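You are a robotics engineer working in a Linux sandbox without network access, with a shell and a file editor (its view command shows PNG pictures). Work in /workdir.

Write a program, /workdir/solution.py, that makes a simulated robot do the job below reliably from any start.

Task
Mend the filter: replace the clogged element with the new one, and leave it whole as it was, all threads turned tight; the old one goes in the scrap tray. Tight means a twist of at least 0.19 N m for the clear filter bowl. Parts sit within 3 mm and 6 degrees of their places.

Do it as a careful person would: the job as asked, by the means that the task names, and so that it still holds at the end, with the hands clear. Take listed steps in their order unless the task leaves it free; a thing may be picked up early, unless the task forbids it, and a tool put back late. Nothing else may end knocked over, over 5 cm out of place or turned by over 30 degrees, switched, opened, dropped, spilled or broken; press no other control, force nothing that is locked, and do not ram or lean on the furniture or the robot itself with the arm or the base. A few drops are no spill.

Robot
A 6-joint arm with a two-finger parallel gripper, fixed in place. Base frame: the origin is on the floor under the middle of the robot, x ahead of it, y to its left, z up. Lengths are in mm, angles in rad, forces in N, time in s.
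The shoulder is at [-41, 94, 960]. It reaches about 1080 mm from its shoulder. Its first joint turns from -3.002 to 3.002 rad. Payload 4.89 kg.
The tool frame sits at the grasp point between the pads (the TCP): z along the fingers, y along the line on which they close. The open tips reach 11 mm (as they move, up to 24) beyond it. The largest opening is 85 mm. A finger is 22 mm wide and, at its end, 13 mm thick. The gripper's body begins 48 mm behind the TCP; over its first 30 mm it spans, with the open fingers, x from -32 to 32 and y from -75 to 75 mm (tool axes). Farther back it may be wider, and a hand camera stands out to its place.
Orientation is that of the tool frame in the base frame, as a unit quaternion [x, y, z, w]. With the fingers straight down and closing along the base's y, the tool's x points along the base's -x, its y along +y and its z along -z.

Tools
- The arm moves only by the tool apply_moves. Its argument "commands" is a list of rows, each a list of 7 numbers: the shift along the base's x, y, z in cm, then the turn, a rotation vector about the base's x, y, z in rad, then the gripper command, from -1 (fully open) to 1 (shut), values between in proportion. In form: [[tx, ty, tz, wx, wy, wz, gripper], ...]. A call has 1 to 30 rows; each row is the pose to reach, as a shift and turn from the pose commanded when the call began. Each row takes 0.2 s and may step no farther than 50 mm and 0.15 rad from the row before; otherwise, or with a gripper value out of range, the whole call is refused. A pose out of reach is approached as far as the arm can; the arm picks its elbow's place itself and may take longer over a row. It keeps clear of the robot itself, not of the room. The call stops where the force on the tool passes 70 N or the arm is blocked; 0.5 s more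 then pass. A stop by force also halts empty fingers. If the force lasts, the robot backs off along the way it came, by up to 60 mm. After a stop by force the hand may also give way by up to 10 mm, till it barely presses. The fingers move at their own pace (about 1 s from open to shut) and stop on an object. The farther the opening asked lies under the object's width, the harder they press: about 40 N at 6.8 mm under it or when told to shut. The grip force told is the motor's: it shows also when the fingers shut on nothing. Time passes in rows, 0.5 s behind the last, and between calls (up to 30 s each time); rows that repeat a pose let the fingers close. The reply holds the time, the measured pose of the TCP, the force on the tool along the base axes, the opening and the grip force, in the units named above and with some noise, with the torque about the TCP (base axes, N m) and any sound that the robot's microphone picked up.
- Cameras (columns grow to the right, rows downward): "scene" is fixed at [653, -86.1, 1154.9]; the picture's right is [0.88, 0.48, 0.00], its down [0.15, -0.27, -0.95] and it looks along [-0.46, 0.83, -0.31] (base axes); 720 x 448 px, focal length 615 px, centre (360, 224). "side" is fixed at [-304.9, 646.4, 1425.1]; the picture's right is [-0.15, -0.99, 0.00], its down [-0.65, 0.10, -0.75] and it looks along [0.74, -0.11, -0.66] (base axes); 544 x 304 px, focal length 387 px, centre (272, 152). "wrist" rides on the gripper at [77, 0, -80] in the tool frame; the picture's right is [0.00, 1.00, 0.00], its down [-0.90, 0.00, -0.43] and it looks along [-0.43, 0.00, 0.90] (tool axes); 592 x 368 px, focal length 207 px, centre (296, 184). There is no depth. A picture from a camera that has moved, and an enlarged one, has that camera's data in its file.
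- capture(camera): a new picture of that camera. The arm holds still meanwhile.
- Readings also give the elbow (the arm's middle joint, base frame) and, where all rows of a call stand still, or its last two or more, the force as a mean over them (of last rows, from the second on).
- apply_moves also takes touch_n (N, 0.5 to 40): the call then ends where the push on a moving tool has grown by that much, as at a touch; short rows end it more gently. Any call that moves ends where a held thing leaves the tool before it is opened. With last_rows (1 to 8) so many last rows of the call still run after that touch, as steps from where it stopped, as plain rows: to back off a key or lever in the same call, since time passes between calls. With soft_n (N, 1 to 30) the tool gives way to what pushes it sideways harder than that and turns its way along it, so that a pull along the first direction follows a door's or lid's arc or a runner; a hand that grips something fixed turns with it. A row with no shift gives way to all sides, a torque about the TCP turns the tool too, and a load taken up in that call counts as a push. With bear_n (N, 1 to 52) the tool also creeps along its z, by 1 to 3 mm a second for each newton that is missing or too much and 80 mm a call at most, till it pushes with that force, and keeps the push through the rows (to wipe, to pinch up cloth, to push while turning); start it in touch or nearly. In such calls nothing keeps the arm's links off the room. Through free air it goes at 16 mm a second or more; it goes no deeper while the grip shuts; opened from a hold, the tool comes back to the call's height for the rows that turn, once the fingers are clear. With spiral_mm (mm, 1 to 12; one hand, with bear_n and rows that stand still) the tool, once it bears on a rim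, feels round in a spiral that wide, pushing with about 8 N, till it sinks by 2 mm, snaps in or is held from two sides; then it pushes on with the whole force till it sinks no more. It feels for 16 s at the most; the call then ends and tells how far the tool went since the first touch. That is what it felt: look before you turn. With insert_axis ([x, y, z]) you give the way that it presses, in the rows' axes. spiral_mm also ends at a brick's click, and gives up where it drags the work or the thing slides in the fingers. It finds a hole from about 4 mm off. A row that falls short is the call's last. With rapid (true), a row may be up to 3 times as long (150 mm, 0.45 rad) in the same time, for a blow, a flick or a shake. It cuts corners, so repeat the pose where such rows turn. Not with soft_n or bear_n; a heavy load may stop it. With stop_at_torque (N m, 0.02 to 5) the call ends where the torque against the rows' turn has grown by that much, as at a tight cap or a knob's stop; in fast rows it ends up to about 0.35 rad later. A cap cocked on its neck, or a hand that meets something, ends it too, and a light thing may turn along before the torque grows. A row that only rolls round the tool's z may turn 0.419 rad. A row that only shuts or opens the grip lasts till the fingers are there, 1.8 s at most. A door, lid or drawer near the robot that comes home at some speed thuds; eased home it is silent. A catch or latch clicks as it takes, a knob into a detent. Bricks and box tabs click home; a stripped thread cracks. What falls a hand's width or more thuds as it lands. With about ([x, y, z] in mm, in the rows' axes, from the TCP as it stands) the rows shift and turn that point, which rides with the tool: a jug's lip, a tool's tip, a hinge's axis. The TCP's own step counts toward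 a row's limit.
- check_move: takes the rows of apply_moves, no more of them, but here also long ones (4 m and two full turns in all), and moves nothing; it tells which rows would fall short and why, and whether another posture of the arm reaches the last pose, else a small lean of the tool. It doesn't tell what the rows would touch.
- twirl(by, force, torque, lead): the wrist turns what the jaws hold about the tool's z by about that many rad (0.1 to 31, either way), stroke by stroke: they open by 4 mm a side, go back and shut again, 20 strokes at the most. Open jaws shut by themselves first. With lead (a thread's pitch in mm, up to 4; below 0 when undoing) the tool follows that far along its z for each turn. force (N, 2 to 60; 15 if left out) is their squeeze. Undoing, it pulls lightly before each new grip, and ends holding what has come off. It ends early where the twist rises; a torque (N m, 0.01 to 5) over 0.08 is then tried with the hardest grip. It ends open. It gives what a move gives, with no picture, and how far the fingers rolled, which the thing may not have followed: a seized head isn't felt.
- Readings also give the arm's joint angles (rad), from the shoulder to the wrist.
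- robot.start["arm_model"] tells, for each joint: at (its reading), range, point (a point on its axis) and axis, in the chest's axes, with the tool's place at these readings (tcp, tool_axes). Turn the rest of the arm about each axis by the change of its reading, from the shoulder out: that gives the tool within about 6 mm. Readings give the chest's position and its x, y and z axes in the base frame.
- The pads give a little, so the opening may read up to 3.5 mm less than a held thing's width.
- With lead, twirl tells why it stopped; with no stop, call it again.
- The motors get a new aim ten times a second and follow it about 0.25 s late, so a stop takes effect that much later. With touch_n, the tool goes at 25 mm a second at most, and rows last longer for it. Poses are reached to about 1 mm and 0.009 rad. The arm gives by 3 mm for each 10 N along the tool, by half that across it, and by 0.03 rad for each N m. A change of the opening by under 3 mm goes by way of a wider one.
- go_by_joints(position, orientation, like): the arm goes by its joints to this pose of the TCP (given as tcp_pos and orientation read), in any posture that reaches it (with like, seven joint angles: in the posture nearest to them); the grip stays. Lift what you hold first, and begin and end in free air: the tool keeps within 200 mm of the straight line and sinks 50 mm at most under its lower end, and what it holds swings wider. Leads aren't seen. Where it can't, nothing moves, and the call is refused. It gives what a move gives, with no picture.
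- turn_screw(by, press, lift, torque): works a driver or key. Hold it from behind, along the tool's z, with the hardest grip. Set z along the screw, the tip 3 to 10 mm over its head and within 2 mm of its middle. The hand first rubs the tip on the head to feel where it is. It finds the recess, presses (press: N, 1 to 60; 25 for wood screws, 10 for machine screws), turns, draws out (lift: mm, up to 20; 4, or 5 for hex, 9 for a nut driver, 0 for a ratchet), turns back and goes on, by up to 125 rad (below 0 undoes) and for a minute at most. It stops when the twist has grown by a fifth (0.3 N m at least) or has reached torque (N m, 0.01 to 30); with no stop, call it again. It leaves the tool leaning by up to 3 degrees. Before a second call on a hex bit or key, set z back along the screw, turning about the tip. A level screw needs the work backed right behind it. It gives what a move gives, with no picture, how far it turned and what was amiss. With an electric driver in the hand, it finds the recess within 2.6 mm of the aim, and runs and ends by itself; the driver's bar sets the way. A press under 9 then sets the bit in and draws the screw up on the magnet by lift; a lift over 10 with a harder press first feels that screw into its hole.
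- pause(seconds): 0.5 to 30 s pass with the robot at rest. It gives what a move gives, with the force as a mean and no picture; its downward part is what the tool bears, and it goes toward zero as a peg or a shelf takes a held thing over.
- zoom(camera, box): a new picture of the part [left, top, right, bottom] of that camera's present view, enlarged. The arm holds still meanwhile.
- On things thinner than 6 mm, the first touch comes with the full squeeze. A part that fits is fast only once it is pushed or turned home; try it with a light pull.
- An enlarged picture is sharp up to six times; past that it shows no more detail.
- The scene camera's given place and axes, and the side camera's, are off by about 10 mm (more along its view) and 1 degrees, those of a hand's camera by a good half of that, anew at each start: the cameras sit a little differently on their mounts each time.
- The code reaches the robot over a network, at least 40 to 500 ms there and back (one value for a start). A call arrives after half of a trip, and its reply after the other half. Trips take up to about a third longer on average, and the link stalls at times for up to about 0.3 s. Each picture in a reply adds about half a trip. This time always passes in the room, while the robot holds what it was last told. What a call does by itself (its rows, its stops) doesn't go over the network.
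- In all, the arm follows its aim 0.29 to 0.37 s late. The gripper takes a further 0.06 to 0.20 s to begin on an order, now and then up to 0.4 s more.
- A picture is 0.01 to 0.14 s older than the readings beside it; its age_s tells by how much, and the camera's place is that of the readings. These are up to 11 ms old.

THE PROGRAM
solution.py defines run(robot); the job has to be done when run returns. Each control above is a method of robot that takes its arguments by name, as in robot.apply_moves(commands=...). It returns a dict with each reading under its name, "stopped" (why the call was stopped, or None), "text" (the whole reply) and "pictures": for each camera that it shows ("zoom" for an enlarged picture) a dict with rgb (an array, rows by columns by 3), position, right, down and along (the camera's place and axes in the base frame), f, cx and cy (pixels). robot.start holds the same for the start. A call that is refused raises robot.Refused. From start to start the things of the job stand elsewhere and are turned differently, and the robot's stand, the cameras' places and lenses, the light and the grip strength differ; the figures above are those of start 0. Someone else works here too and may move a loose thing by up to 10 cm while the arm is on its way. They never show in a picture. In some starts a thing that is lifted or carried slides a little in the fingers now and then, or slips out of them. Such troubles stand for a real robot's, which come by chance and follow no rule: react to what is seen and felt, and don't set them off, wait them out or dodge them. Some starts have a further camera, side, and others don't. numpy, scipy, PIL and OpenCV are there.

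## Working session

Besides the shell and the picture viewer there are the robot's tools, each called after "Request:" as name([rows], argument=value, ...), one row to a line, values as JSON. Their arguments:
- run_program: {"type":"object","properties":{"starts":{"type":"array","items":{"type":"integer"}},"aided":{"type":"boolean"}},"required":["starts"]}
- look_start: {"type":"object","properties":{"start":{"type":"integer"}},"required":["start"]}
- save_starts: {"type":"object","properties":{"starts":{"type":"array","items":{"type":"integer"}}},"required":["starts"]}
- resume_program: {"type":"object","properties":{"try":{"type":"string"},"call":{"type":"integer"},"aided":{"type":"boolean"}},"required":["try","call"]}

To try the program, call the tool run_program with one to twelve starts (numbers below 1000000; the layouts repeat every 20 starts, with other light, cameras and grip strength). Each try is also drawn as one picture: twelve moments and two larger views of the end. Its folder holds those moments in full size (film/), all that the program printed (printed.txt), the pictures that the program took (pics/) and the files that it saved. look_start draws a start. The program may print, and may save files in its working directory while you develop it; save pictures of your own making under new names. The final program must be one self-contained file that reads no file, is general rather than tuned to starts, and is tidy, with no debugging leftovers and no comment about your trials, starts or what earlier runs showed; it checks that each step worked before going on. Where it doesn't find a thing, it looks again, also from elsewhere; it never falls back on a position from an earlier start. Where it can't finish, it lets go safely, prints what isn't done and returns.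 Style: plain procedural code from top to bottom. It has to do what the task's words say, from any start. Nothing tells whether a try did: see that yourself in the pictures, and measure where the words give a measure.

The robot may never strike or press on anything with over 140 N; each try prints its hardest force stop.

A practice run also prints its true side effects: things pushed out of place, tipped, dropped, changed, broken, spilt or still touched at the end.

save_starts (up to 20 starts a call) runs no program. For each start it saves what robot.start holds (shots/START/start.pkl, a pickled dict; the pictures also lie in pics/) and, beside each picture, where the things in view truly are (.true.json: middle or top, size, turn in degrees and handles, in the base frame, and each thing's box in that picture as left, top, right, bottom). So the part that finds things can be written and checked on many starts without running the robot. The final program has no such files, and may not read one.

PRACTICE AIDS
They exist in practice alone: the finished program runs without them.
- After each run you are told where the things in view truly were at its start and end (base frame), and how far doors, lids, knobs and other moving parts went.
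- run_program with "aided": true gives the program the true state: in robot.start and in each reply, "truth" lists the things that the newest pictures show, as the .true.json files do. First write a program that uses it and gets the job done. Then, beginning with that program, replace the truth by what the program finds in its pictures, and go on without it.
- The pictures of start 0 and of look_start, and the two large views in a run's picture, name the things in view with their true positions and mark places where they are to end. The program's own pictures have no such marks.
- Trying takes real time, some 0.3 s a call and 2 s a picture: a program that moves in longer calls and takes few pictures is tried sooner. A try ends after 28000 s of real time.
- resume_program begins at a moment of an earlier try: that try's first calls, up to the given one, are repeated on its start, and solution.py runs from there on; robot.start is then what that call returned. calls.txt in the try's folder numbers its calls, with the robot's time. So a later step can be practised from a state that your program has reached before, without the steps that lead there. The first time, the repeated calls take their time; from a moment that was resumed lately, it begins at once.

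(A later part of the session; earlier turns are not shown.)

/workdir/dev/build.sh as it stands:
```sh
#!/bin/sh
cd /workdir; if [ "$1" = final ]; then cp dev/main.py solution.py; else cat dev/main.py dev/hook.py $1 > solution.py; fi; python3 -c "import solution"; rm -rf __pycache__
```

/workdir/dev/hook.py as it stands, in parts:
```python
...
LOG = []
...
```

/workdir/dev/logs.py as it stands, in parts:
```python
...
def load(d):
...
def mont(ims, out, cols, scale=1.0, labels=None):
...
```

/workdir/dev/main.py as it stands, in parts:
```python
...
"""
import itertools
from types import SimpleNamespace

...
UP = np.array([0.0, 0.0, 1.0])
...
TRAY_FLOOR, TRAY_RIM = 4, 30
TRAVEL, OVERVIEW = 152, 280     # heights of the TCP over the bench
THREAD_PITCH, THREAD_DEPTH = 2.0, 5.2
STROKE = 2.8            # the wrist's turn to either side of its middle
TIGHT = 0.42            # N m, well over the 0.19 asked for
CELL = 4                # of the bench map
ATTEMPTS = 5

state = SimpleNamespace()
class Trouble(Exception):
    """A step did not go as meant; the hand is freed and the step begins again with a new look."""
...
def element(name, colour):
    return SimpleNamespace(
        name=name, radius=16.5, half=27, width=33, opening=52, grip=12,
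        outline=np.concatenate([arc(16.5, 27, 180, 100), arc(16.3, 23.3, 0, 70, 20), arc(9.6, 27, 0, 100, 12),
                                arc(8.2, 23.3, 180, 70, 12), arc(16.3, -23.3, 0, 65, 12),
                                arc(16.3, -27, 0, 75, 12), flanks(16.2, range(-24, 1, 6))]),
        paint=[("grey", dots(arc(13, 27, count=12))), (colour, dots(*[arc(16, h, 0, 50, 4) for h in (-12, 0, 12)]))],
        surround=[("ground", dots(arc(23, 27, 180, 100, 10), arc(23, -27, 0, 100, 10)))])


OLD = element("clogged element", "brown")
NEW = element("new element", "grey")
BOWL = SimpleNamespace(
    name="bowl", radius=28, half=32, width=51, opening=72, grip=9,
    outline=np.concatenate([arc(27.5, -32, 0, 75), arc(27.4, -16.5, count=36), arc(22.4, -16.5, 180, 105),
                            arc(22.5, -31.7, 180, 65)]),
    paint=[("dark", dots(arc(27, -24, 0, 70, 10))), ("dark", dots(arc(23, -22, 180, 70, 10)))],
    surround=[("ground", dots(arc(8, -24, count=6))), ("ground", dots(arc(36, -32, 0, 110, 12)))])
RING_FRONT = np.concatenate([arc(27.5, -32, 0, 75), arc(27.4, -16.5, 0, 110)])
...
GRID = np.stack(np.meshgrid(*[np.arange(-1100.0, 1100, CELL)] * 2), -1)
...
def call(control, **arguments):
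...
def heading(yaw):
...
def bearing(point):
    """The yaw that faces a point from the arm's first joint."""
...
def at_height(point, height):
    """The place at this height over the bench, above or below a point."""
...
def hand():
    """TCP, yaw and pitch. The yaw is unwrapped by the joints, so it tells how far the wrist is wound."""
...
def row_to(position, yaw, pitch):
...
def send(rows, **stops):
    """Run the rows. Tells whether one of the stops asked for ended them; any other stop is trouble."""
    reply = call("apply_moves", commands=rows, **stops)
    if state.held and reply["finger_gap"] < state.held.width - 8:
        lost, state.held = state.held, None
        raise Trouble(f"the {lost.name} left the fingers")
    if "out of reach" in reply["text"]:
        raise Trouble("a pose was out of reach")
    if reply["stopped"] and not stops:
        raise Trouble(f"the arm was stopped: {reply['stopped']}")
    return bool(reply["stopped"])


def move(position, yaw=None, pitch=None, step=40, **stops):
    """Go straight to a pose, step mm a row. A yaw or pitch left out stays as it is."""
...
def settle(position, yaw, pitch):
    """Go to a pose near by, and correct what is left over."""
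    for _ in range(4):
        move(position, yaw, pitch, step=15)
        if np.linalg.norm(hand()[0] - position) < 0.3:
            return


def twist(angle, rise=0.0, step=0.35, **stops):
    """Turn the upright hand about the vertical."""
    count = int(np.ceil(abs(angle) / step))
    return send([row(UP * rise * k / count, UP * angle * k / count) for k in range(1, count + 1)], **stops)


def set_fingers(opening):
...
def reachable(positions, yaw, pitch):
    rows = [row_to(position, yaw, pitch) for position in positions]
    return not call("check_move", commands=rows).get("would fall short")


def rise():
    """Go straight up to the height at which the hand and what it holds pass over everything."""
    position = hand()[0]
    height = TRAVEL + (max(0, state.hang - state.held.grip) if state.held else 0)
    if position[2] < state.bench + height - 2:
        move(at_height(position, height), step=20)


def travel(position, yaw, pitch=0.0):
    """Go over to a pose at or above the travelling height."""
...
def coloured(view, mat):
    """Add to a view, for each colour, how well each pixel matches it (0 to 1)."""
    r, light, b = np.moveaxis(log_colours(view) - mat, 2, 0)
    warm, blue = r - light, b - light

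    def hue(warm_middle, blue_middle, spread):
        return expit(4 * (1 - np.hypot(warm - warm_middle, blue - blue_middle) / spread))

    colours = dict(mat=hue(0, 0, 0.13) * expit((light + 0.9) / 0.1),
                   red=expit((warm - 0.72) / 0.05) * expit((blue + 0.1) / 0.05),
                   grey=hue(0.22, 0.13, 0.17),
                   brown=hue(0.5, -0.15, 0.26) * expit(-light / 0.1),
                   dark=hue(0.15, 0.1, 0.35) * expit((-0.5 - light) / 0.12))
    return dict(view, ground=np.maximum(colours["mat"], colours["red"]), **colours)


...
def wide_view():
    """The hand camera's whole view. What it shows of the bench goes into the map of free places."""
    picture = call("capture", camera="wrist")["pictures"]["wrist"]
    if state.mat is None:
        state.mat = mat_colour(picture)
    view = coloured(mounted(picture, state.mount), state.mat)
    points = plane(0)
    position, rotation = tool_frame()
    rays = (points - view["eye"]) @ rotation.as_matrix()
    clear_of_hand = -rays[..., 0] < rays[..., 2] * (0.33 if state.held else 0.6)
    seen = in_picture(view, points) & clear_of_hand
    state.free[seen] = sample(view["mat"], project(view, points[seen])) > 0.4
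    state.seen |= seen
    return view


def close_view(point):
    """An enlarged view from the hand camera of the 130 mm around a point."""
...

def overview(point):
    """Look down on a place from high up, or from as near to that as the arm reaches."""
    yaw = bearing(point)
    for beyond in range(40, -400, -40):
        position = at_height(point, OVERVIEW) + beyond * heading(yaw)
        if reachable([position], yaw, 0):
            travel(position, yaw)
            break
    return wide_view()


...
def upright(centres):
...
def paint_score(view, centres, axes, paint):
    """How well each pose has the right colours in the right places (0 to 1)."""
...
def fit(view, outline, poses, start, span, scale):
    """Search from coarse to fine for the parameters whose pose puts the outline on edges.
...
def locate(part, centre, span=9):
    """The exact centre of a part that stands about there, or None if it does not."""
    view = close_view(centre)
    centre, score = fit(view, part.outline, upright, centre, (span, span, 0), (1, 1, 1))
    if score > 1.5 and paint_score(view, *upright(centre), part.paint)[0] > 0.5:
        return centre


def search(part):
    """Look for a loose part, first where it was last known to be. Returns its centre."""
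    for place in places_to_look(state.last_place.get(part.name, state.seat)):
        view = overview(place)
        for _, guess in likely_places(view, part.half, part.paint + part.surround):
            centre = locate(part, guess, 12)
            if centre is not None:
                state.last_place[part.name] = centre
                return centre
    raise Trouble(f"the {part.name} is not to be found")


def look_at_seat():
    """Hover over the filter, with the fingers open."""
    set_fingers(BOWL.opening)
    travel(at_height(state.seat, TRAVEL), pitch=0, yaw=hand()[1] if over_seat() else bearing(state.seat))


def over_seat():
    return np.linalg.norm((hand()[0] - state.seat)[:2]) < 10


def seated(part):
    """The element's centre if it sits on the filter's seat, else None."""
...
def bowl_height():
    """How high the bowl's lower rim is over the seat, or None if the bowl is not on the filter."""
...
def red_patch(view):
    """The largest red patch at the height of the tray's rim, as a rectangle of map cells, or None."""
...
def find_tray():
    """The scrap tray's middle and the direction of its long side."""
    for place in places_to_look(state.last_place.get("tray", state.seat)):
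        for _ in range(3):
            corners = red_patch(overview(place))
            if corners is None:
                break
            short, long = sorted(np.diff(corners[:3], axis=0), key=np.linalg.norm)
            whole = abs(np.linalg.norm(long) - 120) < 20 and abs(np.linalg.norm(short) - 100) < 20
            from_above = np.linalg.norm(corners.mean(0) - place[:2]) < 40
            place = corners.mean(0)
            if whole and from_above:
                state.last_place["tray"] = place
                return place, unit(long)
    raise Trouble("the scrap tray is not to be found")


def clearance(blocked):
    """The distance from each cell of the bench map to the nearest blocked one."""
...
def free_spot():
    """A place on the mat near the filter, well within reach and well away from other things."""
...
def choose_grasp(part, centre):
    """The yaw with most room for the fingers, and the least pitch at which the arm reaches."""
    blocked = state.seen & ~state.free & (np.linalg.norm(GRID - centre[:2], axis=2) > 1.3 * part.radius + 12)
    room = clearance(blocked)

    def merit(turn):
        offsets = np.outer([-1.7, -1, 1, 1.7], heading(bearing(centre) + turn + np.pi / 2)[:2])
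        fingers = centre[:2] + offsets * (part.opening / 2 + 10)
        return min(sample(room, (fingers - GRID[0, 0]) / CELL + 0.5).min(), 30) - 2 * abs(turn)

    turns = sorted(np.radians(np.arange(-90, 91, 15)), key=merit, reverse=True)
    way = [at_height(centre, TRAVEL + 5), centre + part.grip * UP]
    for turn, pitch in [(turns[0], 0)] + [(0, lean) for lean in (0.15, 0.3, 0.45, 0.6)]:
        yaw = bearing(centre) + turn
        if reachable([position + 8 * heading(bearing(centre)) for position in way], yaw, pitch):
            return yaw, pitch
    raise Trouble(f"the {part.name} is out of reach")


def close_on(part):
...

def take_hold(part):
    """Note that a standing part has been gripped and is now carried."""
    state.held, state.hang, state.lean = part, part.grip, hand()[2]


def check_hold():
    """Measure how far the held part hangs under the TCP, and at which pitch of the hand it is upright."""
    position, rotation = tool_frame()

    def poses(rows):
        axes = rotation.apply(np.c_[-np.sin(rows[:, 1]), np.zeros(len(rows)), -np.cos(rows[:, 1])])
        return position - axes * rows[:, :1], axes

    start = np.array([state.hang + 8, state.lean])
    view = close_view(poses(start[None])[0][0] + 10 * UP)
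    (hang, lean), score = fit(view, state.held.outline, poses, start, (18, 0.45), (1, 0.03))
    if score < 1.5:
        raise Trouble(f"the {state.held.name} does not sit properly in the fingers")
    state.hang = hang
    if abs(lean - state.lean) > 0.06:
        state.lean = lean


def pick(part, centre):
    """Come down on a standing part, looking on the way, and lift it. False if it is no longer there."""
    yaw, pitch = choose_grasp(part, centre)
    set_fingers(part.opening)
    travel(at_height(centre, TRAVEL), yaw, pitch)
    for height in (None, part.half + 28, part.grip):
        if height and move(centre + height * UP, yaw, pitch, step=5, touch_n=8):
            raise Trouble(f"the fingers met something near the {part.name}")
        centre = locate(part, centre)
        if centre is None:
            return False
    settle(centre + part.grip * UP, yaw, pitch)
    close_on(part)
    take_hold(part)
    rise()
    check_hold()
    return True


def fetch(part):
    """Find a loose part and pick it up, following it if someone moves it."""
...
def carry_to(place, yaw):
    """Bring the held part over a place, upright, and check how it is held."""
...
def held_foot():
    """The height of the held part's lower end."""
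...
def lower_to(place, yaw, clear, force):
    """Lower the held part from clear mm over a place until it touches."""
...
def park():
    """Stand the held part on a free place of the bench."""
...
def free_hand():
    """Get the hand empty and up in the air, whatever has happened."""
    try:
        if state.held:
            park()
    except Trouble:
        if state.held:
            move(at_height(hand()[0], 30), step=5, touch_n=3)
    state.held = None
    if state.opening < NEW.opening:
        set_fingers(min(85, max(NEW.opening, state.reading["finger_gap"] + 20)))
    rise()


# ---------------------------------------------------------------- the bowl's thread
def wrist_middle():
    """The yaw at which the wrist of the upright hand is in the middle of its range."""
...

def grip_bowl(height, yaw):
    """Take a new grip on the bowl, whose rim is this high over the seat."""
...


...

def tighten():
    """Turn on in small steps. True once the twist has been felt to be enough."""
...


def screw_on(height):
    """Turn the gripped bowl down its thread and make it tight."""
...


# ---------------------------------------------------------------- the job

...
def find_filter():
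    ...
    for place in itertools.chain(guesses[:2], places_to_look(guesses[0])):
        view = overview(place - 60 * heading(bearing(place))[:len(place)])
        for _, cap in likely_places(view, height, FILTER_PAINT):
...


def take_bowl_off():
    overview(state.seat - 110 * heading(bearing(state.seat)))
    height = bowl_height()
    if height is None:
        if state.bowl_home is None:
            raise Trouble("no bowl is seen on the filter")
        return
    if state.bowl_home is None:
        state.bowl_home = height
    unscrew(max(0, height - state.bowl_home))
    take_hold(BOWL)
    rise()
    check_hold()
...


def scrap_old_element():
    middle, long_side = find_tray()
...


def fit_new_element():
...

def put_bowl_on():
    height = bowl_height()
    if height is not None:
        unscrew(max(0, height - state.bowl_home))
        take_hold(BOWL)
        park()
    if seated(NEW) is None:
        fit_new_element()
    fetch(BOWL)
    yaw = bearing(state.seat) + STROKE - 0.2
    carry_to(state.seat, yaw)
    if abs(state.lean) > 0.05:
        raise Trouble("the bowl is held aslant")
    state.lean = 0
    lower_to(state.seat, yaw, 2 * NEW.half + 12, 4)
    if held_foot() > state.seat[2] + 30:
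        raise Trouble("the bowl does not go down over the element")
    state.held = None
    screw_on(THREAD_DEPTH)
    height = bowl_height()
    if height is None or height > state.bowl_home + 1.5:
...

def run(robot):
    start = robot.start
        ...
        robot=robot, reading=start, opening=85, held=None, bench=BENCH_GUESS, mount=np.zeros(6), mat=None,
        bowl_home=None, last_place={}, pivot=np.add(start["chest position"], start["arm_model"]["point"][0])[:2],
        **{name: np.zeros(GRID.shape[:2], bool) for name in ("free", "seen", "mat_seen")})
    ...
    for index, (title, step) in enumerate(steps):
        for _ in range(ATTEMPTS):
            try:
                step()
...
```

View /tmp/a.png

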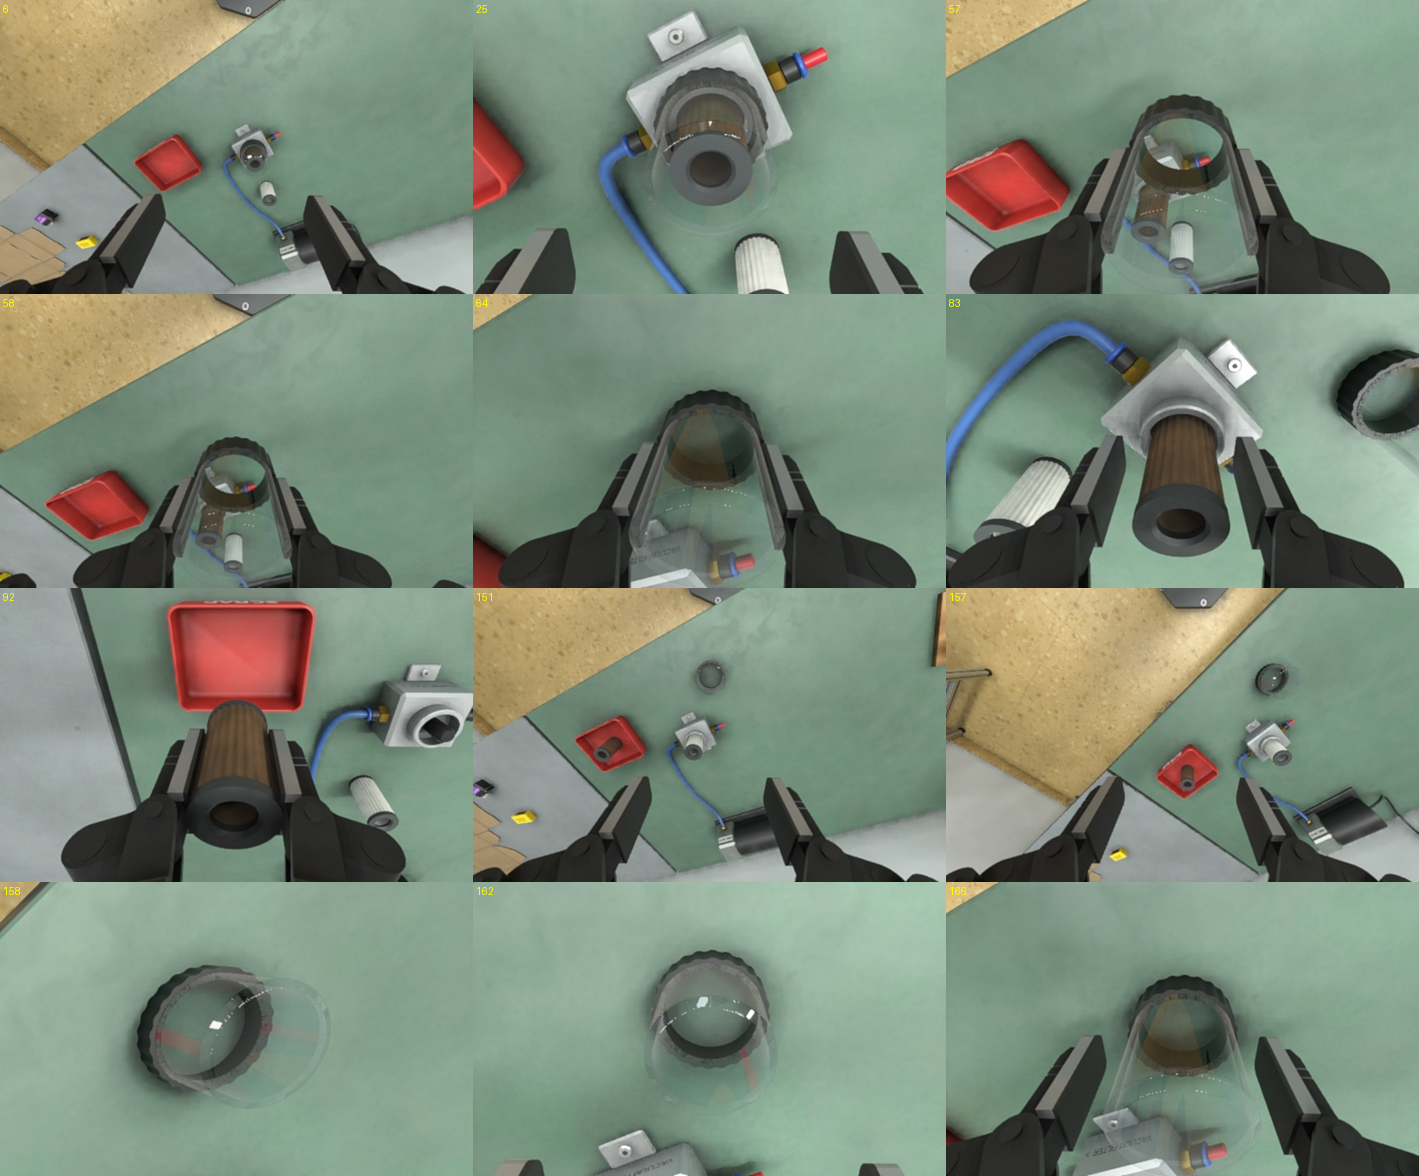

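```bash
cd /workdir && cp dev/main.py dev/main_v1.py && python3 - <<'E'
s=open('dev/main.py').read()
def rep(a,b,n=1):
    global s
    assert s.count(a)==n,(s.count(a),a)
    s=s.replace(a,b)
rep('''TRAVEL, OVERVIEW = 152, 280     # heights of the TCP over the bench
THREAD_PITCH, THREAD_DEPTH = 2.0, 5.2
''','''TRAVEL, OVERVIEW = 150, 280     # heights of the TCP over the bench
THREAD_PITCH, THREAD_DEPTH = 2.0, 5.0
THREAD_TURN = 2 * np.pi * THREAD_DEPTH / THREAD_PITCH
''')
rep('''ATTEMPTS = 5
''','''ASIDE = (0, 0.6, -0.6, 0.3, -0.3)   # each attempt at a step looks at things from another side
''')
rep("width=33, opening=52, grip=12,","width=33, opening=52, grip=12, carry=100,")
rep("width=51, opening=72, grip=9,","width=51, opening=72, grip=9, carry=122,")
rep('''    reply = call("apply_moves", commands=rows, **stops)
    if state.held and reply["finger_gap"] < state.held.width - 8:
        lost, state.held = state.held, None
''','''    before = hand()[0]
    reply = call("apply_moves", commands=rows, **stops)
    if state.held and reply["finger_gap"] < state.held.width - 8:
        lost, state.held = state.held, None
        state.last_place[lost.name] = (before + hand()[0]) / 2
''')
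rep('''    for _ in range(4):
        move(position, yaw, pitch, step=15)
        if np.linalg.norm(hand()[0] - position) < 0.3:
            return
''','''    for _ in range(3):
        move(position, yaw, pitch, step=15)
        if np.linalg.norm(hand()[0] - position) < 0.8:
            return
''')
rep('''    rows = [row_to(position, yaw, pitch) for position in positions]
''','''    """Whether the arm can go through these poses, with some reach to spare."""
    rows = [row_to(position + 10 * heading(bearing(position)), yaw, pitch) for position in positions]
''')
rep('''    height = TRAVEL + (max(0, state.hang - state.held.grip) if state.held else 0)
''','''    height = state.held.carry + state.held.half + state.hang if state.held else TRAVEL
''')
rep('''dark=hue(0.15, 0.1, 0.35) * expit((-0.5 - light) / 0.12))''','''dark=hue(0.15, 0.1, 0.35) * expit((-0.35 - light) / 0.12))''')
rep('''    state.seen |= seen
''','''    state.seen |= seen
    state.eye = view["eye"]
''')
rep('''def overview(point):
    """Look down on a place from high up, or from as near to that as the arm reaches."""
    yaw = bearing(point)
    for beyond in range(40, -400, -40):
        position = at_height(point, OVERVIEW) + beyond * heading(yaw)
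''','''def overview(point, short=40):
    """Look down on a place from high up and a little short of it, or from as near as the arm reaches."""
    yaw = bearing(point) + state.aside
    for distance in range(short, 440, 40):
        position = at_height(point, OVERVIEW) - distance * heading(yaw)
''')
rep('''yaw=hand()[1] if over_seat() else bearing(state.seat))


def over_seat():
    return np.linalg.norm((hand()[0] - state.seat)[:2]) < 10
''','''yaw=bearing(state.seat) + state.aside)
''')
rep('''    travel(at_height(state.seat, TRAVEL), pitch=0, yaw=bearing(state.seat) + state.aside)''','''    travel(at_height(state.seat, TRAVEL), bearing(state.seat) + state.aside)''')
rep('''    view = close_view(centre)
    centre, score = fit(view, RING_FRONT, upright, centre, (0, 0, 9), (1, 1, 1))
    if score > 1.2 and paint_score(view, *upright(centre), BOWL.paint[:1])[0] > 0.5:
''','''    centre, score = fit(close_view(centre), RING_FRONT, upright, centre, (0, 0, 9), (1, 1, 1))
    if score > 1.6:
''')
rep("red_patch(overview(place))","red_patch(overview(place, -20))")
rep('''    blocked = state.seen & ~state.free & (np.linalg.norm(GRID - centre[:2], axis=2) > 1.3 * part.radius + 12)
    room = clearance(blocked)
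''','''    top = centre + part.half * UP
    hidden = np.linspace(0, 2 * part.half / (state.eye - top)[2], 3)[:, None] * (top - state.eye) + centre
    own = np.linalg.norm(GRID[:, :, None] - hidden[:, :2], axis=3).min(2) < 1.25 * part.radius + 10
    room = clearance(state.seen & ~state.free & ~own)
''')
rep('''        if reachable([position + 8 * heading(bearing(centre)) for position in way], yaw, pitch):''','''        if reachable(way, yaw, pitch):''')
rep('''    start = np.array([state.hang + 8, state.lean])
    view = close_view(poses(start[None])[0][0] + 10 * UP)
    (hang, lean), score = fit(view, state.held.outline, poses, start, (18, 0.45), (1, 0.03))
    if score < 1.5:''','''    start = np.array([state.held.grip + 9, state.lean])
    view = close_view(poses(start[None])[0][0] + 10 * UP)
    (hang, lean), score = fit(view, state.held.outline, poses, start, (24, 0.45), (1, 0.03))
    if score < 1.4:''')
rep('''    try:
        if state.held:
            park()
    except Trouble:
        if state.held:
            move(at_height(hand()[0], 30), step=5, touch_n=3)
    state.held = None
    if state.opening < NEW.opening:
        set_fingers(min(85, max(NEW.opening, state.reading["finger_gap"] + 20)))
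    rise()
''','''    for put_down in (park, lambda: move(at_height(hand()[0], 30), step=5, touch_n=3)):
        with contextlib.suppress(Trouble, state.robot.Refused):
            if state.held:
                put_down()
    state.held = None
    with contextlib.suppress(Trouble, state.robot.Refused):
        if state.opening < NEW.opening:
            set_fingers(min(85, max(NEW.opening, state.reading["finger_gap"] + 20)))
        rise()
''')
rep("import itertools\n","import contextlib\nimport itertools\n")
a=s.index("def grip_bowl"); b=s.index("def tighten")
s=s[:a]+'''def grip_bowl(yaw):
    """Take a new grip on the bowl on the filter."""
    set_fingers(BOWL.opening)
    twist(yaw - hand()[1])
    settle(state.seat + (THREAD_DEPTH / 2 + BOWL.half + BOWL.grip) * UP, yaw, 0)
    close_on(BOWL)


def unscrew():
    """Undo the bowl stroke by stroke until a light pull lifts it, and take it up."""
    for stroke in range(1, 7):
        grip_bowl(wrist_middle() - STROKE)
        for angle, step in ((0.5, 0.1), (2 * STROKE - 0.5, 0.35)):
            twist(angle, THREAD_PITCH * angle / (2 * np.pi), step)
        if stroke * 2 * STROKE > THREAD_TURN:
            position = hand()[0]
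            if not move(position + 10 * UP, step=2, touch_n=10):
                lift(BOWL)
                return
            move(position)
    raise Trouble("the bowl does not come off")


'''+s[b:]
a=s.index("def screw_on"); b=s.index("# ---------------------------------------------------------------- the job")
s=s[:a]+'''def screw_on():
    """Turn the bowl, which rests on its thread, all the way down and make it tight."""
    turned = 0
    for _ in range(7):
        yaw = wrist_middle() + STROKE
        grip_bowl(yaw)
        snug = twist(-2 * STROKE, step=0.2, bear_n=5, stop_at_torque=0.15)
        turned += yaw - hand()[1]
        if snug and turned < 0.7 * THREAD_TURN:
            raise Trouble("the bowl binds before it is down")
        if snug and tighten():
            return
    raise Trouble("the bowl does not get tight")


'''+s[b:]
rep('''def take_hold(part):
    """Note that a standing part has been gripped and is now carried."""
    state.held, state.hang, state.lean = part, part.grip, hand()[2]


''','')
rep('''def pick(part, centre):''','''def lift(part):
    """Take up a standing part that has been gripped."""
    state.held, state.hang, state.lean = part, part.grip, hand()[2]
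    rise()
    check_hold()


def pick(part, centre):''')
rep('''    take_hold(part)
    rise()
    check_hold()
    return True''','''    lift(part)
    return True''')
rep("overview(place - 60 * heading(bearing(place))[:len(place)])","overview(place)")
a=s.index("def take_bowl_off"); b=s.index("def scrap_old_element")
s=s[:a]+'''def take_bowl_off():
    overview(state.seat, 70)
    if bowl_height() is not None:
        unscrew()
    elif BOWL.name in state.last_place:
        fetch(BOWL)
    else:
        raise Trouble("no bowl is seen on the filter")
    park()


'''+s[b:]
a=s.index("def put_bowl_on"); b=s.index("def run(")
s=s[:a]+'''def put_bowl_on():
    if bowl_height() is not None:
        take_bowl_off()
    fit_new_element()
    fetch(BOWL)
    # The next grip is at right angles to this one, which centres the bowl both ways.
    yaw = bearing(state.seat) + STROKE - np.pi / 2
    carry_to(state.seat, yaw)
    lower_to(state.seat, yaw, 2 * NEW.half + 12, 4)
    check_hold()
    if held_foot() > state.seat[2] + 16:
        raise Trouble("the bowl does not go down over the element")
    state.held = None
    screw_on()
    height = bowl_height()
    if height is None or height > 3.2:
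        raise Trouble("the bowl is not fully down")


'''+s[b:]
rep("        bowl_home=None, last_place={},","        last_place={},")
rep("        for _ in range(ATTEMPTS):\n","        for state.aside in ASIDE:\n")
rep('''    count = int(np.ceil(abs(angle) / step))
''','''    count = int(abs(angle) / step) + 1
''')
open('dev/main.py','w').write(s)
E
sed -i "s/st\[0\]-8/st[0]-9/g" dev/slides.py
dev/build.sh && grep -n "twist(" dev/main.py
```

```text
171:def twist(angle, rise=0.0, step=0.35, **stops):
650:    twist(yaw - hand()[1])
660:            twist(angle, THREAD_PITCH * angle / (2 * np.pi), step)
674:        twist(-0.05)
687:        snug = twist(-2 * STROKE, step=0.2, bear_n=5, stop_at_torque=0.15)
```

```bash
cd /workdir && cat > dev/lie.py <<'E'

# ---- experiment: lay the parts on their sides and photograph them
_rng = np.random.default_rng()
def _truth(part):
    key = {'bowl': 'clear filter bowl'}.get(part.name, part.name)
    for e in LOG[::-1]:
        for t in e.get('truth') or []:
            if t['name'] == key and e['pics']: return np.array(t['centre'])
def topple():
    part = state.held; spot = free_spot()
    yaw = bearing(spot) + _rng.choice([-1, 1]) * _rng.uniform(1.2, 1.9)
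    print(part.name, 'reach', round(yaw - bearing(spot), 2), reachable([at_height(spot, 150), at_height(spot, 40)], yaw, -1.15))
    move(at_height(spot, 170), yaw, 0); move(at_height(spot, 150), yaw, -1.15)
    move(at_height(spot, 75), yaw, -1.15)
    state.held = None; set_fingers(85); rise(); move(hand()[0], yaw, 0)
    call('pause', seconds=2)
    overview(spot); c = _truth(part); print(' spot', spot, 'truth', c)
    for state.aside in (0, 0.7, -1.2):
        overview(c); close_view(c)
    state.aside = 0
    for turn, pitch in ((0, 0), (1.2, 0.45), (-1.5, 0.45)):
        travel(at_height(c, 120), bearing(c) + turn, pitch); close_view(c)
    overview(state.seat, 70)
def take_bowl_off():
    overview(state.seat, 70); bowl_height(); unscrew(); topple()
def scrap_old_element():
    pick(OLD, seated(OLD)); topple()
def fit_new_element():
    fetch(NEW); topple()
def put_bowl_on(): pass
E
dev/build.sh dev/lie.py
```

```text
(no output)
```

Request:
run_program(starts=[1,2,3,4,5,6], aided=true)

```text
start 1: the program ran to its end; ended at 277 s after 204 calls; force stops 0; side effects: none; picture: runs/016_start1/film.png
truly, at the start (base frame, mm): new element middle [312.0, 749.0, 767.0], turned -28.0 degrees; clear filter bowl middle [440.0, 735.0, 804.0], turned 0.0 degrees; clogged element middle [440.0, 735.0, 799.0], turned 0.0 degrees; scrap tray top [625.0, 675.0, 744.0], turned 0.0 degrees
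truly, at the end (base frame, mm): new element middle [504.0, 636.0, 757.0], turned 72.0 degrees; clear filter bowl middle [394.0, 607.0, 779.0], turned 90.0 degrees; clogged element middle [275.0, 672.0, 757.0], turned -90.0 degrees; scrap tray top [625.0, 675.0, 744.0], turned 0.0 degrees; scrap tray middle [625.0, 675.0, 755.0], turned 0.0 degrees
bowl reach -1.86 False
 spot [360. 636.] truth [394. 607. 779.]
clogged element reach -1.31 True
 spot [272. 656.] truth [275. 672. 757.]
new element reach -1.3 False
 spot [500. 636.] truth [504. 636. 757.]
The filter is mended.

start 2: the program ran to its end; ended at 296 s after 192 calls; force stops 0; side effects: none; picture: runs/016_start2/film.png
truly, at the start (base frame, mm): new element middle [497.0, 410.0, 767.0], turned -103.0 degrees; clear filter bowl middle [440.0, 535.0, 804.0], turned 0.0 degrees; clogged element middle [440.0, 535.0, 799.0], turned 0.0 degrees; scrap tray top [625.0, 475.0, 744.0], turned 0.0 degrees; scrap tray middle [625.0, 475.0, 755.0], turned 0.0 degrees
truly, at the end (base frame, mm): new element middle [320.0, 605.0, 757.0], turned -119.0 degrees; clear filter bowl middle [394.0, 411.0, 772.0], turned 103.0 degrees; clogged element middle [302.0, 483.0, 757.0], turned 53.0 degrees; scrap tray top [625.0, 475.0, 744.0], turned 0.0 degrees; scrap tray middle [625.0, 475.0, 755.0], turned 0.0 degrees
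bowl reach -1.72 False
 spot [348. 452.] truth [394. 411. 772.]
clogged element reach 1.39 True
 spot [308. 480.] truth [302. 483. 757.]
new element reach -1.72 True
 spot [304. 608.] truth [320. 605. 757.]
The filter is mended.

start 3: the program ran to its end; ended at 316 s after 190 calls; force stops 0; side effects: none; picture: runs/016_start3/film.png
truly, at the start (base frame, mm): new element middle [388.0, 620.0, 767.0], turned 97.0 degrees; clear filter bowl middle [540.0, 535.0, 804.0], turned 0.0 degrees; clogged element middle [540.0, 535.0, 799.0], turned 0.0 degrees; scrap tray top [725.0, 475.0, 744.0], turned 0.0 degrees; orange suction cup middle [50.0, 565.0, 762.0], turned -90.0 degrees
truly, at the end (base frame, mm): new element middle [558.0, 407.0, 757.0], turned 44.0 degrees; clear filter bowl middle [435.0, 467.0, 767.0], turned -161.0 degrees; clogged element middle [366.0, 521.0, 757.0], turned -102.0 degrees; scrap tray top [725.0, 475.0, 744.0], turned 0.0 degrees; scrap tray middle [725.0, 475.0, 755.0], turned 0.0 degrees
bowl reach 1.23 True
 spot [444. 456.] truth [435. 467. 767.]
clogged element reach -1.26 True
 spot [360. 524.] truth [366. 521. 757.]
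new element reach -1.48 True
 spot [556. 412.] truth [558. 407. 757.]
The filter is mended.

start 4: the program ran to its end; ended at 326 s after 190 calls; force stops 0; side effects: none; picture: runs/016_start4/film.png
truly, at the start (base frame, mm): new element middle [214.0, 594.0, 767.0], turned 174.0 degrees; clear filter bowl middle [390.0, 735.0, 804.0], turned 0.0 degrees; clogged element middle [390.0, 735.0, 799.0], turned 0.0 degrees; scrap tray top [575.0, 675.0, 744.0], turned 0.0 degrees
truly, at the end (base frame, mm): new element middle [232.0, 782.0, 757.0], turned -87.0 degrees; clear filter bowl middle [379.0, 621.0, 772.0], turned 145.0 degrees; clogged element middle [294.0, 668.0, 757.0], turned 52.0 degrees; scrap tray top [575.0, 675.0, 744.0], turned 0.0 degrees; scrap tray middle [575.0, 675.0, 755.0], turned 0.0 degrees
bowl reach -1.29 False
 spot [316. 628.] truth [379. 621. 772.]
clogged element reach 1.27 True
 spot [296. 660.] truth [294. 668. 757.]
new element reach 1.84 True
 spot [236. 780.] truth [232. 782. 757.]
The filter is mended.

start 5: the program ran to its end; ended at 261 s after 190 calls; force stops 0; side effects: none; picture: runs/016_start5/film.png
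truly, at the start (base frame, mm): new element middle [430.0, 602.0, 767.0], turned 115.0 degrees; clear filter bowl middle [540.0, 585.0, 804.0], turned 0.0 degrees; clogged element middle [540.0, 585.0, 799.0], turned 0.0 degrees; scrap tray top [454.0, 459.0, 744.0], turned -3.0 degrees; scrap tray middle [454.0, 459.0, 755.0], turned -3.0 degrees
truly, at the end (base frame, mm): new element middle [339.0, 571.0, 757.0], turned 73.0 degrees; clear filter bowl middle [665.0, 429.0, 772.0], turned 97.0 degrees; clogged element middle [619.0, 488.0, 757.0], turned -126.0 degrees; scrap tray top [454.0, 459.0, 744.0], turned -3.0 degrees; scrap tray middle [454.0, 459.0, 755.0], turned -3.0 degrees
bowl reach -1.59 False
 spot [624. 480.] truth [665. 429. 772.]
clogged element reach -1.33 True
 spot [616. 492.] truth [619. 488. 757.]
new element reach -1.44 True
 spot [332. 572.] truth [339. 571. 757.]
The filter is mended.

start 6: the program ran to its end; ended at 340 s after 199 calls; force stops 0; side effects: none; picture: runs/016_start6/film.png
truly, at the start (base frame, mm): new element middle [488.0, 463.0, 767.0], turned 5.0 degrees; clear filter bowl middle [490.0, 585.0, 804.0], turned 0.0 degrees; clogged element middle [490.0, 585.0, 799.0], turned 0.0 degrees; scrap tray top [675.0, 525.0, 744.0], turned 0.0 degrees; orange suction cup middle [0.0, 615.0, 762.0], turned -90.0 degrees; thick washer middle [-23.0, 552.0, 759.0], turned 0.0 degrees; wooden parts board middle [-75.0, 585.0, 749.0], turned 0.0 degrees
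truly, at the end (base frame, mm): new element middle [495.0, 461.0, 767.0], turned 1.0 degrees; clear filter bowl middle [453.0, 474.0, 772.0], turned 123.0 degrees; clogged element middle [377.0, 526.0, 757.0], turned -122.0 degrees; scrap tray top [675.0, 525.0, 744.0], turned 0.0 degrees; scrap tray middle [675.0, 525.0, 755.0], turned 0.0 degrees
bowl reach -1.55 False
 spot [396. 504.] truth [453. 474. 772.]
clogged element reach -1.61 True
 spot [368. 520.] truth [377. 526. 757.]
While trying to fit the new element: the fingers met something near the new element
While trying to fit the new element: the fingers met something near the new element
While trying to fit the new element: the fingers met something near the new element
While trying to fit the new element: the fingers met something near the new element
While trying to fit the new element: the fingers met something near the new element
Not done: fit the new element; screw the bowl on tight
```

```bash
cd /workdir && python3 - <<'E'
import sys; sys.path.insert(0,'dev')
from logs import *
ims=[];lab=[]
for s in (1,2,3,4):
    L=load('runs/016_start%d'%s)
    idx=[i for i,e in enumerate(L) if i and e['tag'].endswith('topple/close_view')]
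    for k in (0,4,6,10,12,16):
        i=idx[k]; ims.append(list(L[i]['pics'].values())[0]['rgb']); lab.append((s,i))
    for e in L[1:]:
        if e['name']=='check_move' and e.get('would fall short'): print(s,e['tag'],e['text'][:400])
    print([ (t['name'],t['tilt'],t['centre'],t['size']) for t in L[idx[-1]]['truth'] if 'tilt' in t], [ (t['name'],t['tilt'],t['centre'],t['size']) for t in L[idx[0]]['truth'] if 'tilt' in t])
mont(ims,'/tmp/a.png',6,0.5,lab)
E
```

```text
1 take_bowl_off/topple/reachable would fall short: row 1, 2 (row 1: joint 6 at its end (1 is at the shoulder); short by 101.0 mm and 1.763 rad; another posture of the arm reaches the last pose)
1 fit_new_element/topple/reachable would fall short: row 1 (row 1: joint 3 at its end (1 is at the shoulder); short by 70.0 mm and 1.169 rad; another posture of the arm reaches the last pose)
[('new element', 90, [504.0, 636.0, 757.0], [33.0, 33.0, 54.0]), ('clear filter bowl', 139, [394.0, 607.0, 779.0], [56.0, 56.0, 64.0]), ('clogged element', 90, [275.0, 672.0, 757.0], [33.0, 33.0, 54.0]), ('scrap tray', 0, [625.0, 675.0, 755.0], [120.0, 100.0, 30.0])] [('new element', 0, [312.0, 749.0, 767.0], [33.0, 33.0, 54.0]), ('clear filter bowl', 139, [394.0, 607.0, 779.0], [56.0, 56.0, 64.0]), ('clogged element', 0, [440.0, 735.0, 799.0], [33.0, 33.0, 54.0]), ('scrap tray', 0, [625.0, 675.0, 755.0], [120.0, 100.0, 30.0])]
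2 take_bowl_off/topple/reachable would fall short: row 1, 2 (row 1: joint 6 at its end (1 is at the shoulder); short by 99.0 mm and 1.92 rad; another posture of the arm reaches the last pose)
[('new element', 90, [320.0, 605.0, 757.0], [33.0, 33.0, 54.0]), ('clear filter bowl', 180, [394.0, 411.0, 772.0], [56.0, 56.0, 64.0]), ('clogged element', 90, [302.0, 483.0, 757.0], [33.0, 33.0, 54.0]), ('scrap tray', 0, [625.0, 475.0, 755.0], [120.0, 100.0, 30.0]), ('orange suction cup', 0, [-50.0, 565.0, 762.0], [33.0, 33.0, 27.0])] [('new element', 0, [497.0, 410.0, 767.0], [33.0, 33.0, 54.0]), ('clear filter bowl', 180, [394.0, 411.0, 772.0], [56.0, 56.0, 64.0]), ('clogged element', 0, [440.0, 535.0, 799.0], [33.0, 33.0, 54.0]), ('scrap tray', 0, [625.0, 475.0, 755.0], [120.0, 100.0, 30.0])]
[('new element', 90, [558.0, 407.0, 757.0], [33.0, 33.0, 54.0]), ('clear filter bowl', 93, [435.0, 467.0, 767.0], [56.0, 56.0, 64.0]), ('clogged element', 90, [366.0, 521.0, 757.0], [33.0, 33.0, 54.0]), ('scrap tray', 0, [725.0, 475.0, 755.0], [120.0, 100.0, 30.0])] [('new element', 0, [388.0, 620.0, 767.0], [33.0, 33.0, 54.0]), ('clear filter bowl', 93, [435.0, 467.0, 767.0], [56.0, 56.0, 64.0]), ('clogged element', 0, [540.0, 535.0, 799.0], [33.0, 33.0, 54.0]), ('scrap tray', 0, [725.0, 475.0, 755.0], [120.0, 100.0, 30.0])]
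4 take_bowl_off/topple/reachable would fall short: row 1, 2 (row 1: joint 6 at its end (1 is at the shoulder); short by 107.0 mm and 2.251 rad; another posture of the arm reaches the last pose)
[('new element', 90, [232.0, 782.0, 757.0], [33.0, 33.0, 54.0]), ('clear filter bowl', 180, [379.0, 621.0, 772.0], [56.0, 56.0, 64.0]), ('clogged element', 90, [294.0, 668.0, 757.0], [33.0, 33.0, 54.0]), ('orange suction cup', 0, [-100.0, 765.0, 762.0], [33.0, 33.0, 27.0]), ('scrap tray', 0, [575.0, 675.0, 755.0], [120.0, 100.0, 30.0]), ('wooden parts board', 0, [-175.0, 735.0, 749.0], [200.0, 120.0, 18.0])] [('new element', 0, [214.0, 594.0, 767.0], [33.0, 33.0, 54.0]), ('clear filter bowl', 180, [379.0, 621.0, 772.0], [56.0, 56.0, 64.0]), ('clogged element', 0, [390.0, 735.0, 799.0], [33.0, 33.0, 54.0]), ('scrap tray', 0, [575.0, 675.0, 755.0], [120.0, 100.0, 30.0])]
```

View /tmp/a.png

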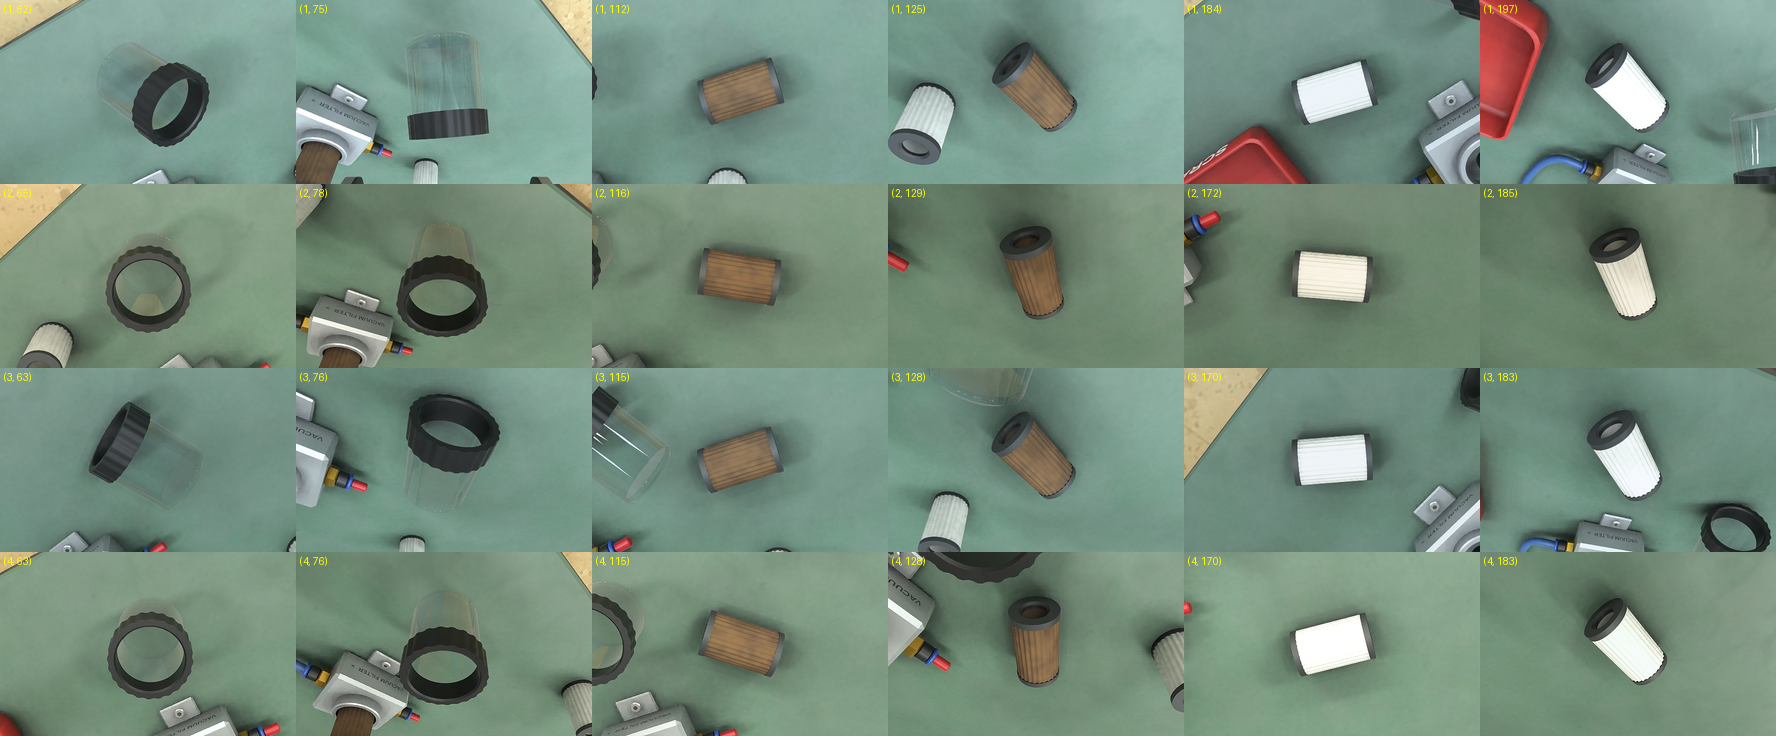

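```bash
cd /workdir && python3 dev/show.py runs/016_start6 128 160 full | cut -c1-200; python3 - <<'E'
import sys; sys.path.insert(0,'dev')
from logs import *
L=load('runs/016_start6')
idx=[i for i,e in enumerate(L) if i>128 and e['pics']][:6]
mont([list(L[i]['pics'].values())[0]['rgb'] for i in idx],'/tmp/a.png',3,0.9,idx)
E
```

```text
128 219.9 scrap_old_element/topple/close_view [378.  525.4 859.8] g 85.1   
129 221.8 travel/rise/move/send [378.1 524.3 889.1] g 85.1   tq 0.03 f [ 0.7  0.3 -0.8]
130 226.8 topple/travel/move/send [377.3 527.2 861.4] g 85.1   tq 0.02 f [-0.7 -0.3 -1.2]
131 226.8 scrap_old_element/topple/close_view [377.3 527.2 861.4] g 85.1   
132 226.8 scrap_old_element/topple/overview/reachable [377.3 527.2 861.4] g 85.1   
133 229.1 travel/rise/move/send [377.2 527.4 889.9] g 85.1   tq 0.00 f [-0.5  0.5 -0.4]
134 232.8 overview/travel/move/send [ 449.   528.3 1019.4] g 85.1   tq 0.00 f [-0.7  0.6 -0.5]
135 232.8 scrap_old_element/topple/overview/wide_view [ 449.   528.3 1019.4] g 85.1   
136 232.8 fetch/search/overview/reachable [ 449.   528.3 1019.4] g 85.1   
137 235.1 overview/travel/move/send [ 466.3  552.2 1020. ] g 85.1   tq -0.02 f [0.2 0.2 0. ]
138 235.1 fetch/search/overview/wide_view [ 466.3  552.2 1020. ] g 85.1 0.86@[496 460] 0.79@[416 820] 0.76@[824 436]  
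139 235.1 fetch/search/locate/close_view [ 466.3  552.2 1020. ] g 85.1 fit [495.35 460.35 767.08] s=1.77 p=0.91  
140 235.1 fetch/search/overview/reachable [ 466.3  552.2 1020. ] g 85.1   
141 238.7 overview/travel/move/send [ 467.4  431.2 1020. ] g 85.1   tq -0.01 f [-0.1 -0.2 -0.1]
142 238.7 fetch/search/overview/wide_view [ 467.4  431.2 1020. ] g 85.1 0.90@[496 460] 0.80@[468 584] 0.77@[492 544]  
143 238.7 fetch/search/locate/close_view [ 467.4  431.2 1020. ] g 85.1 fit [495.35 460.3  767.08] s=2.91 p=0.96  
144 238.7 fetch/pick/choose_grasp/reachable [ 467.4  431.2 1020. ] g 85.1   
145 242.8 fetch/pick/set_fingers/send [ 467.3  431.5 1019.9] g 52.8   tq 0.01 f [-0.4 -0.2 -0.3]
146 246.2 pick/travel/move/send [496.2 460.5 892. ] g 52.8   tq 0.00 f [ 0.3 -0.2 -0.4]
147 246.2 fetch/pick/locate/close_view [496.2 460.5 892. ] g 52.8 fit [495.55 460.8  767.08] s=1.95 p=0.87  
148 250.6 fetch/pick/move/send [495.1 461.2 821.4] g 52.8   tq 0.01 f [ 0.   0.3 -0.4]
149 250.6 fetch/pick/locate/close_view [495.1 461.2 821.4] g 52.8 fit [495.55 460.45 767.08] s=2.21 p=0.85  
150 254.0 fetch/pick/move/send [496.  459.7 785.3] g 52.8 !! the fingers met something near the new element STOP stopped in row 9: the force on the tool changed by as much a tq 0.00 f [-0.4 -0.7  0.5]
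151 256.3 free_hand/rise/move/send [496.1 459.3 889.9] g 52.8   tq 0.02 f [-0.5  0.6  0.2]
152 256.3 fetch/search/overview/reachable [496.1 459.3 889.9] g 52.8   
153 260.8 overview/travel/move/send [ 489.3  420.7 1019.2] g 52.8   tq 0.00 f [0.8 1.  0.4]
154 260.8 fetch/search/overview/wide_view [ 489.3  420.7 1019.2] g 52.8 0.91@[496 460] 0.80@[512 576] 0.79@[468 576]  
155 260.8 fetch/search/locate/close_view [ 489.3  420.7 1019.2] g 52.8 fit [495.5  460.15 767.08] s=3.17 p=0.96  
156 260.8 fetch/pick/choose_grasp/reachable [ 489.3  420.7 1019.2] g 52.8   
157 264.2 fetch/pick/set_fingers/send [ 489.4  420.8 1019.3] g 52.8   tq -0.01 f [-0.4 -0.8  0. ]
158 268.4 pick/travel/move/send [494.7 461.2 891.7] g 52.8   tq 0.00 f [-0.8  0.4  0. ]
159 268.4 fetch/pick/locate/close_view [494.7 461.2 891.7] g 52.8 fit [495.65 460.5  767.08] s=1.94 p=0.86  
160 272.9 fetch/pick/move/send [495.6 459.9 822.2] g 52.8   tq 0.01 f [-0.2 -0.2  0. ]
```

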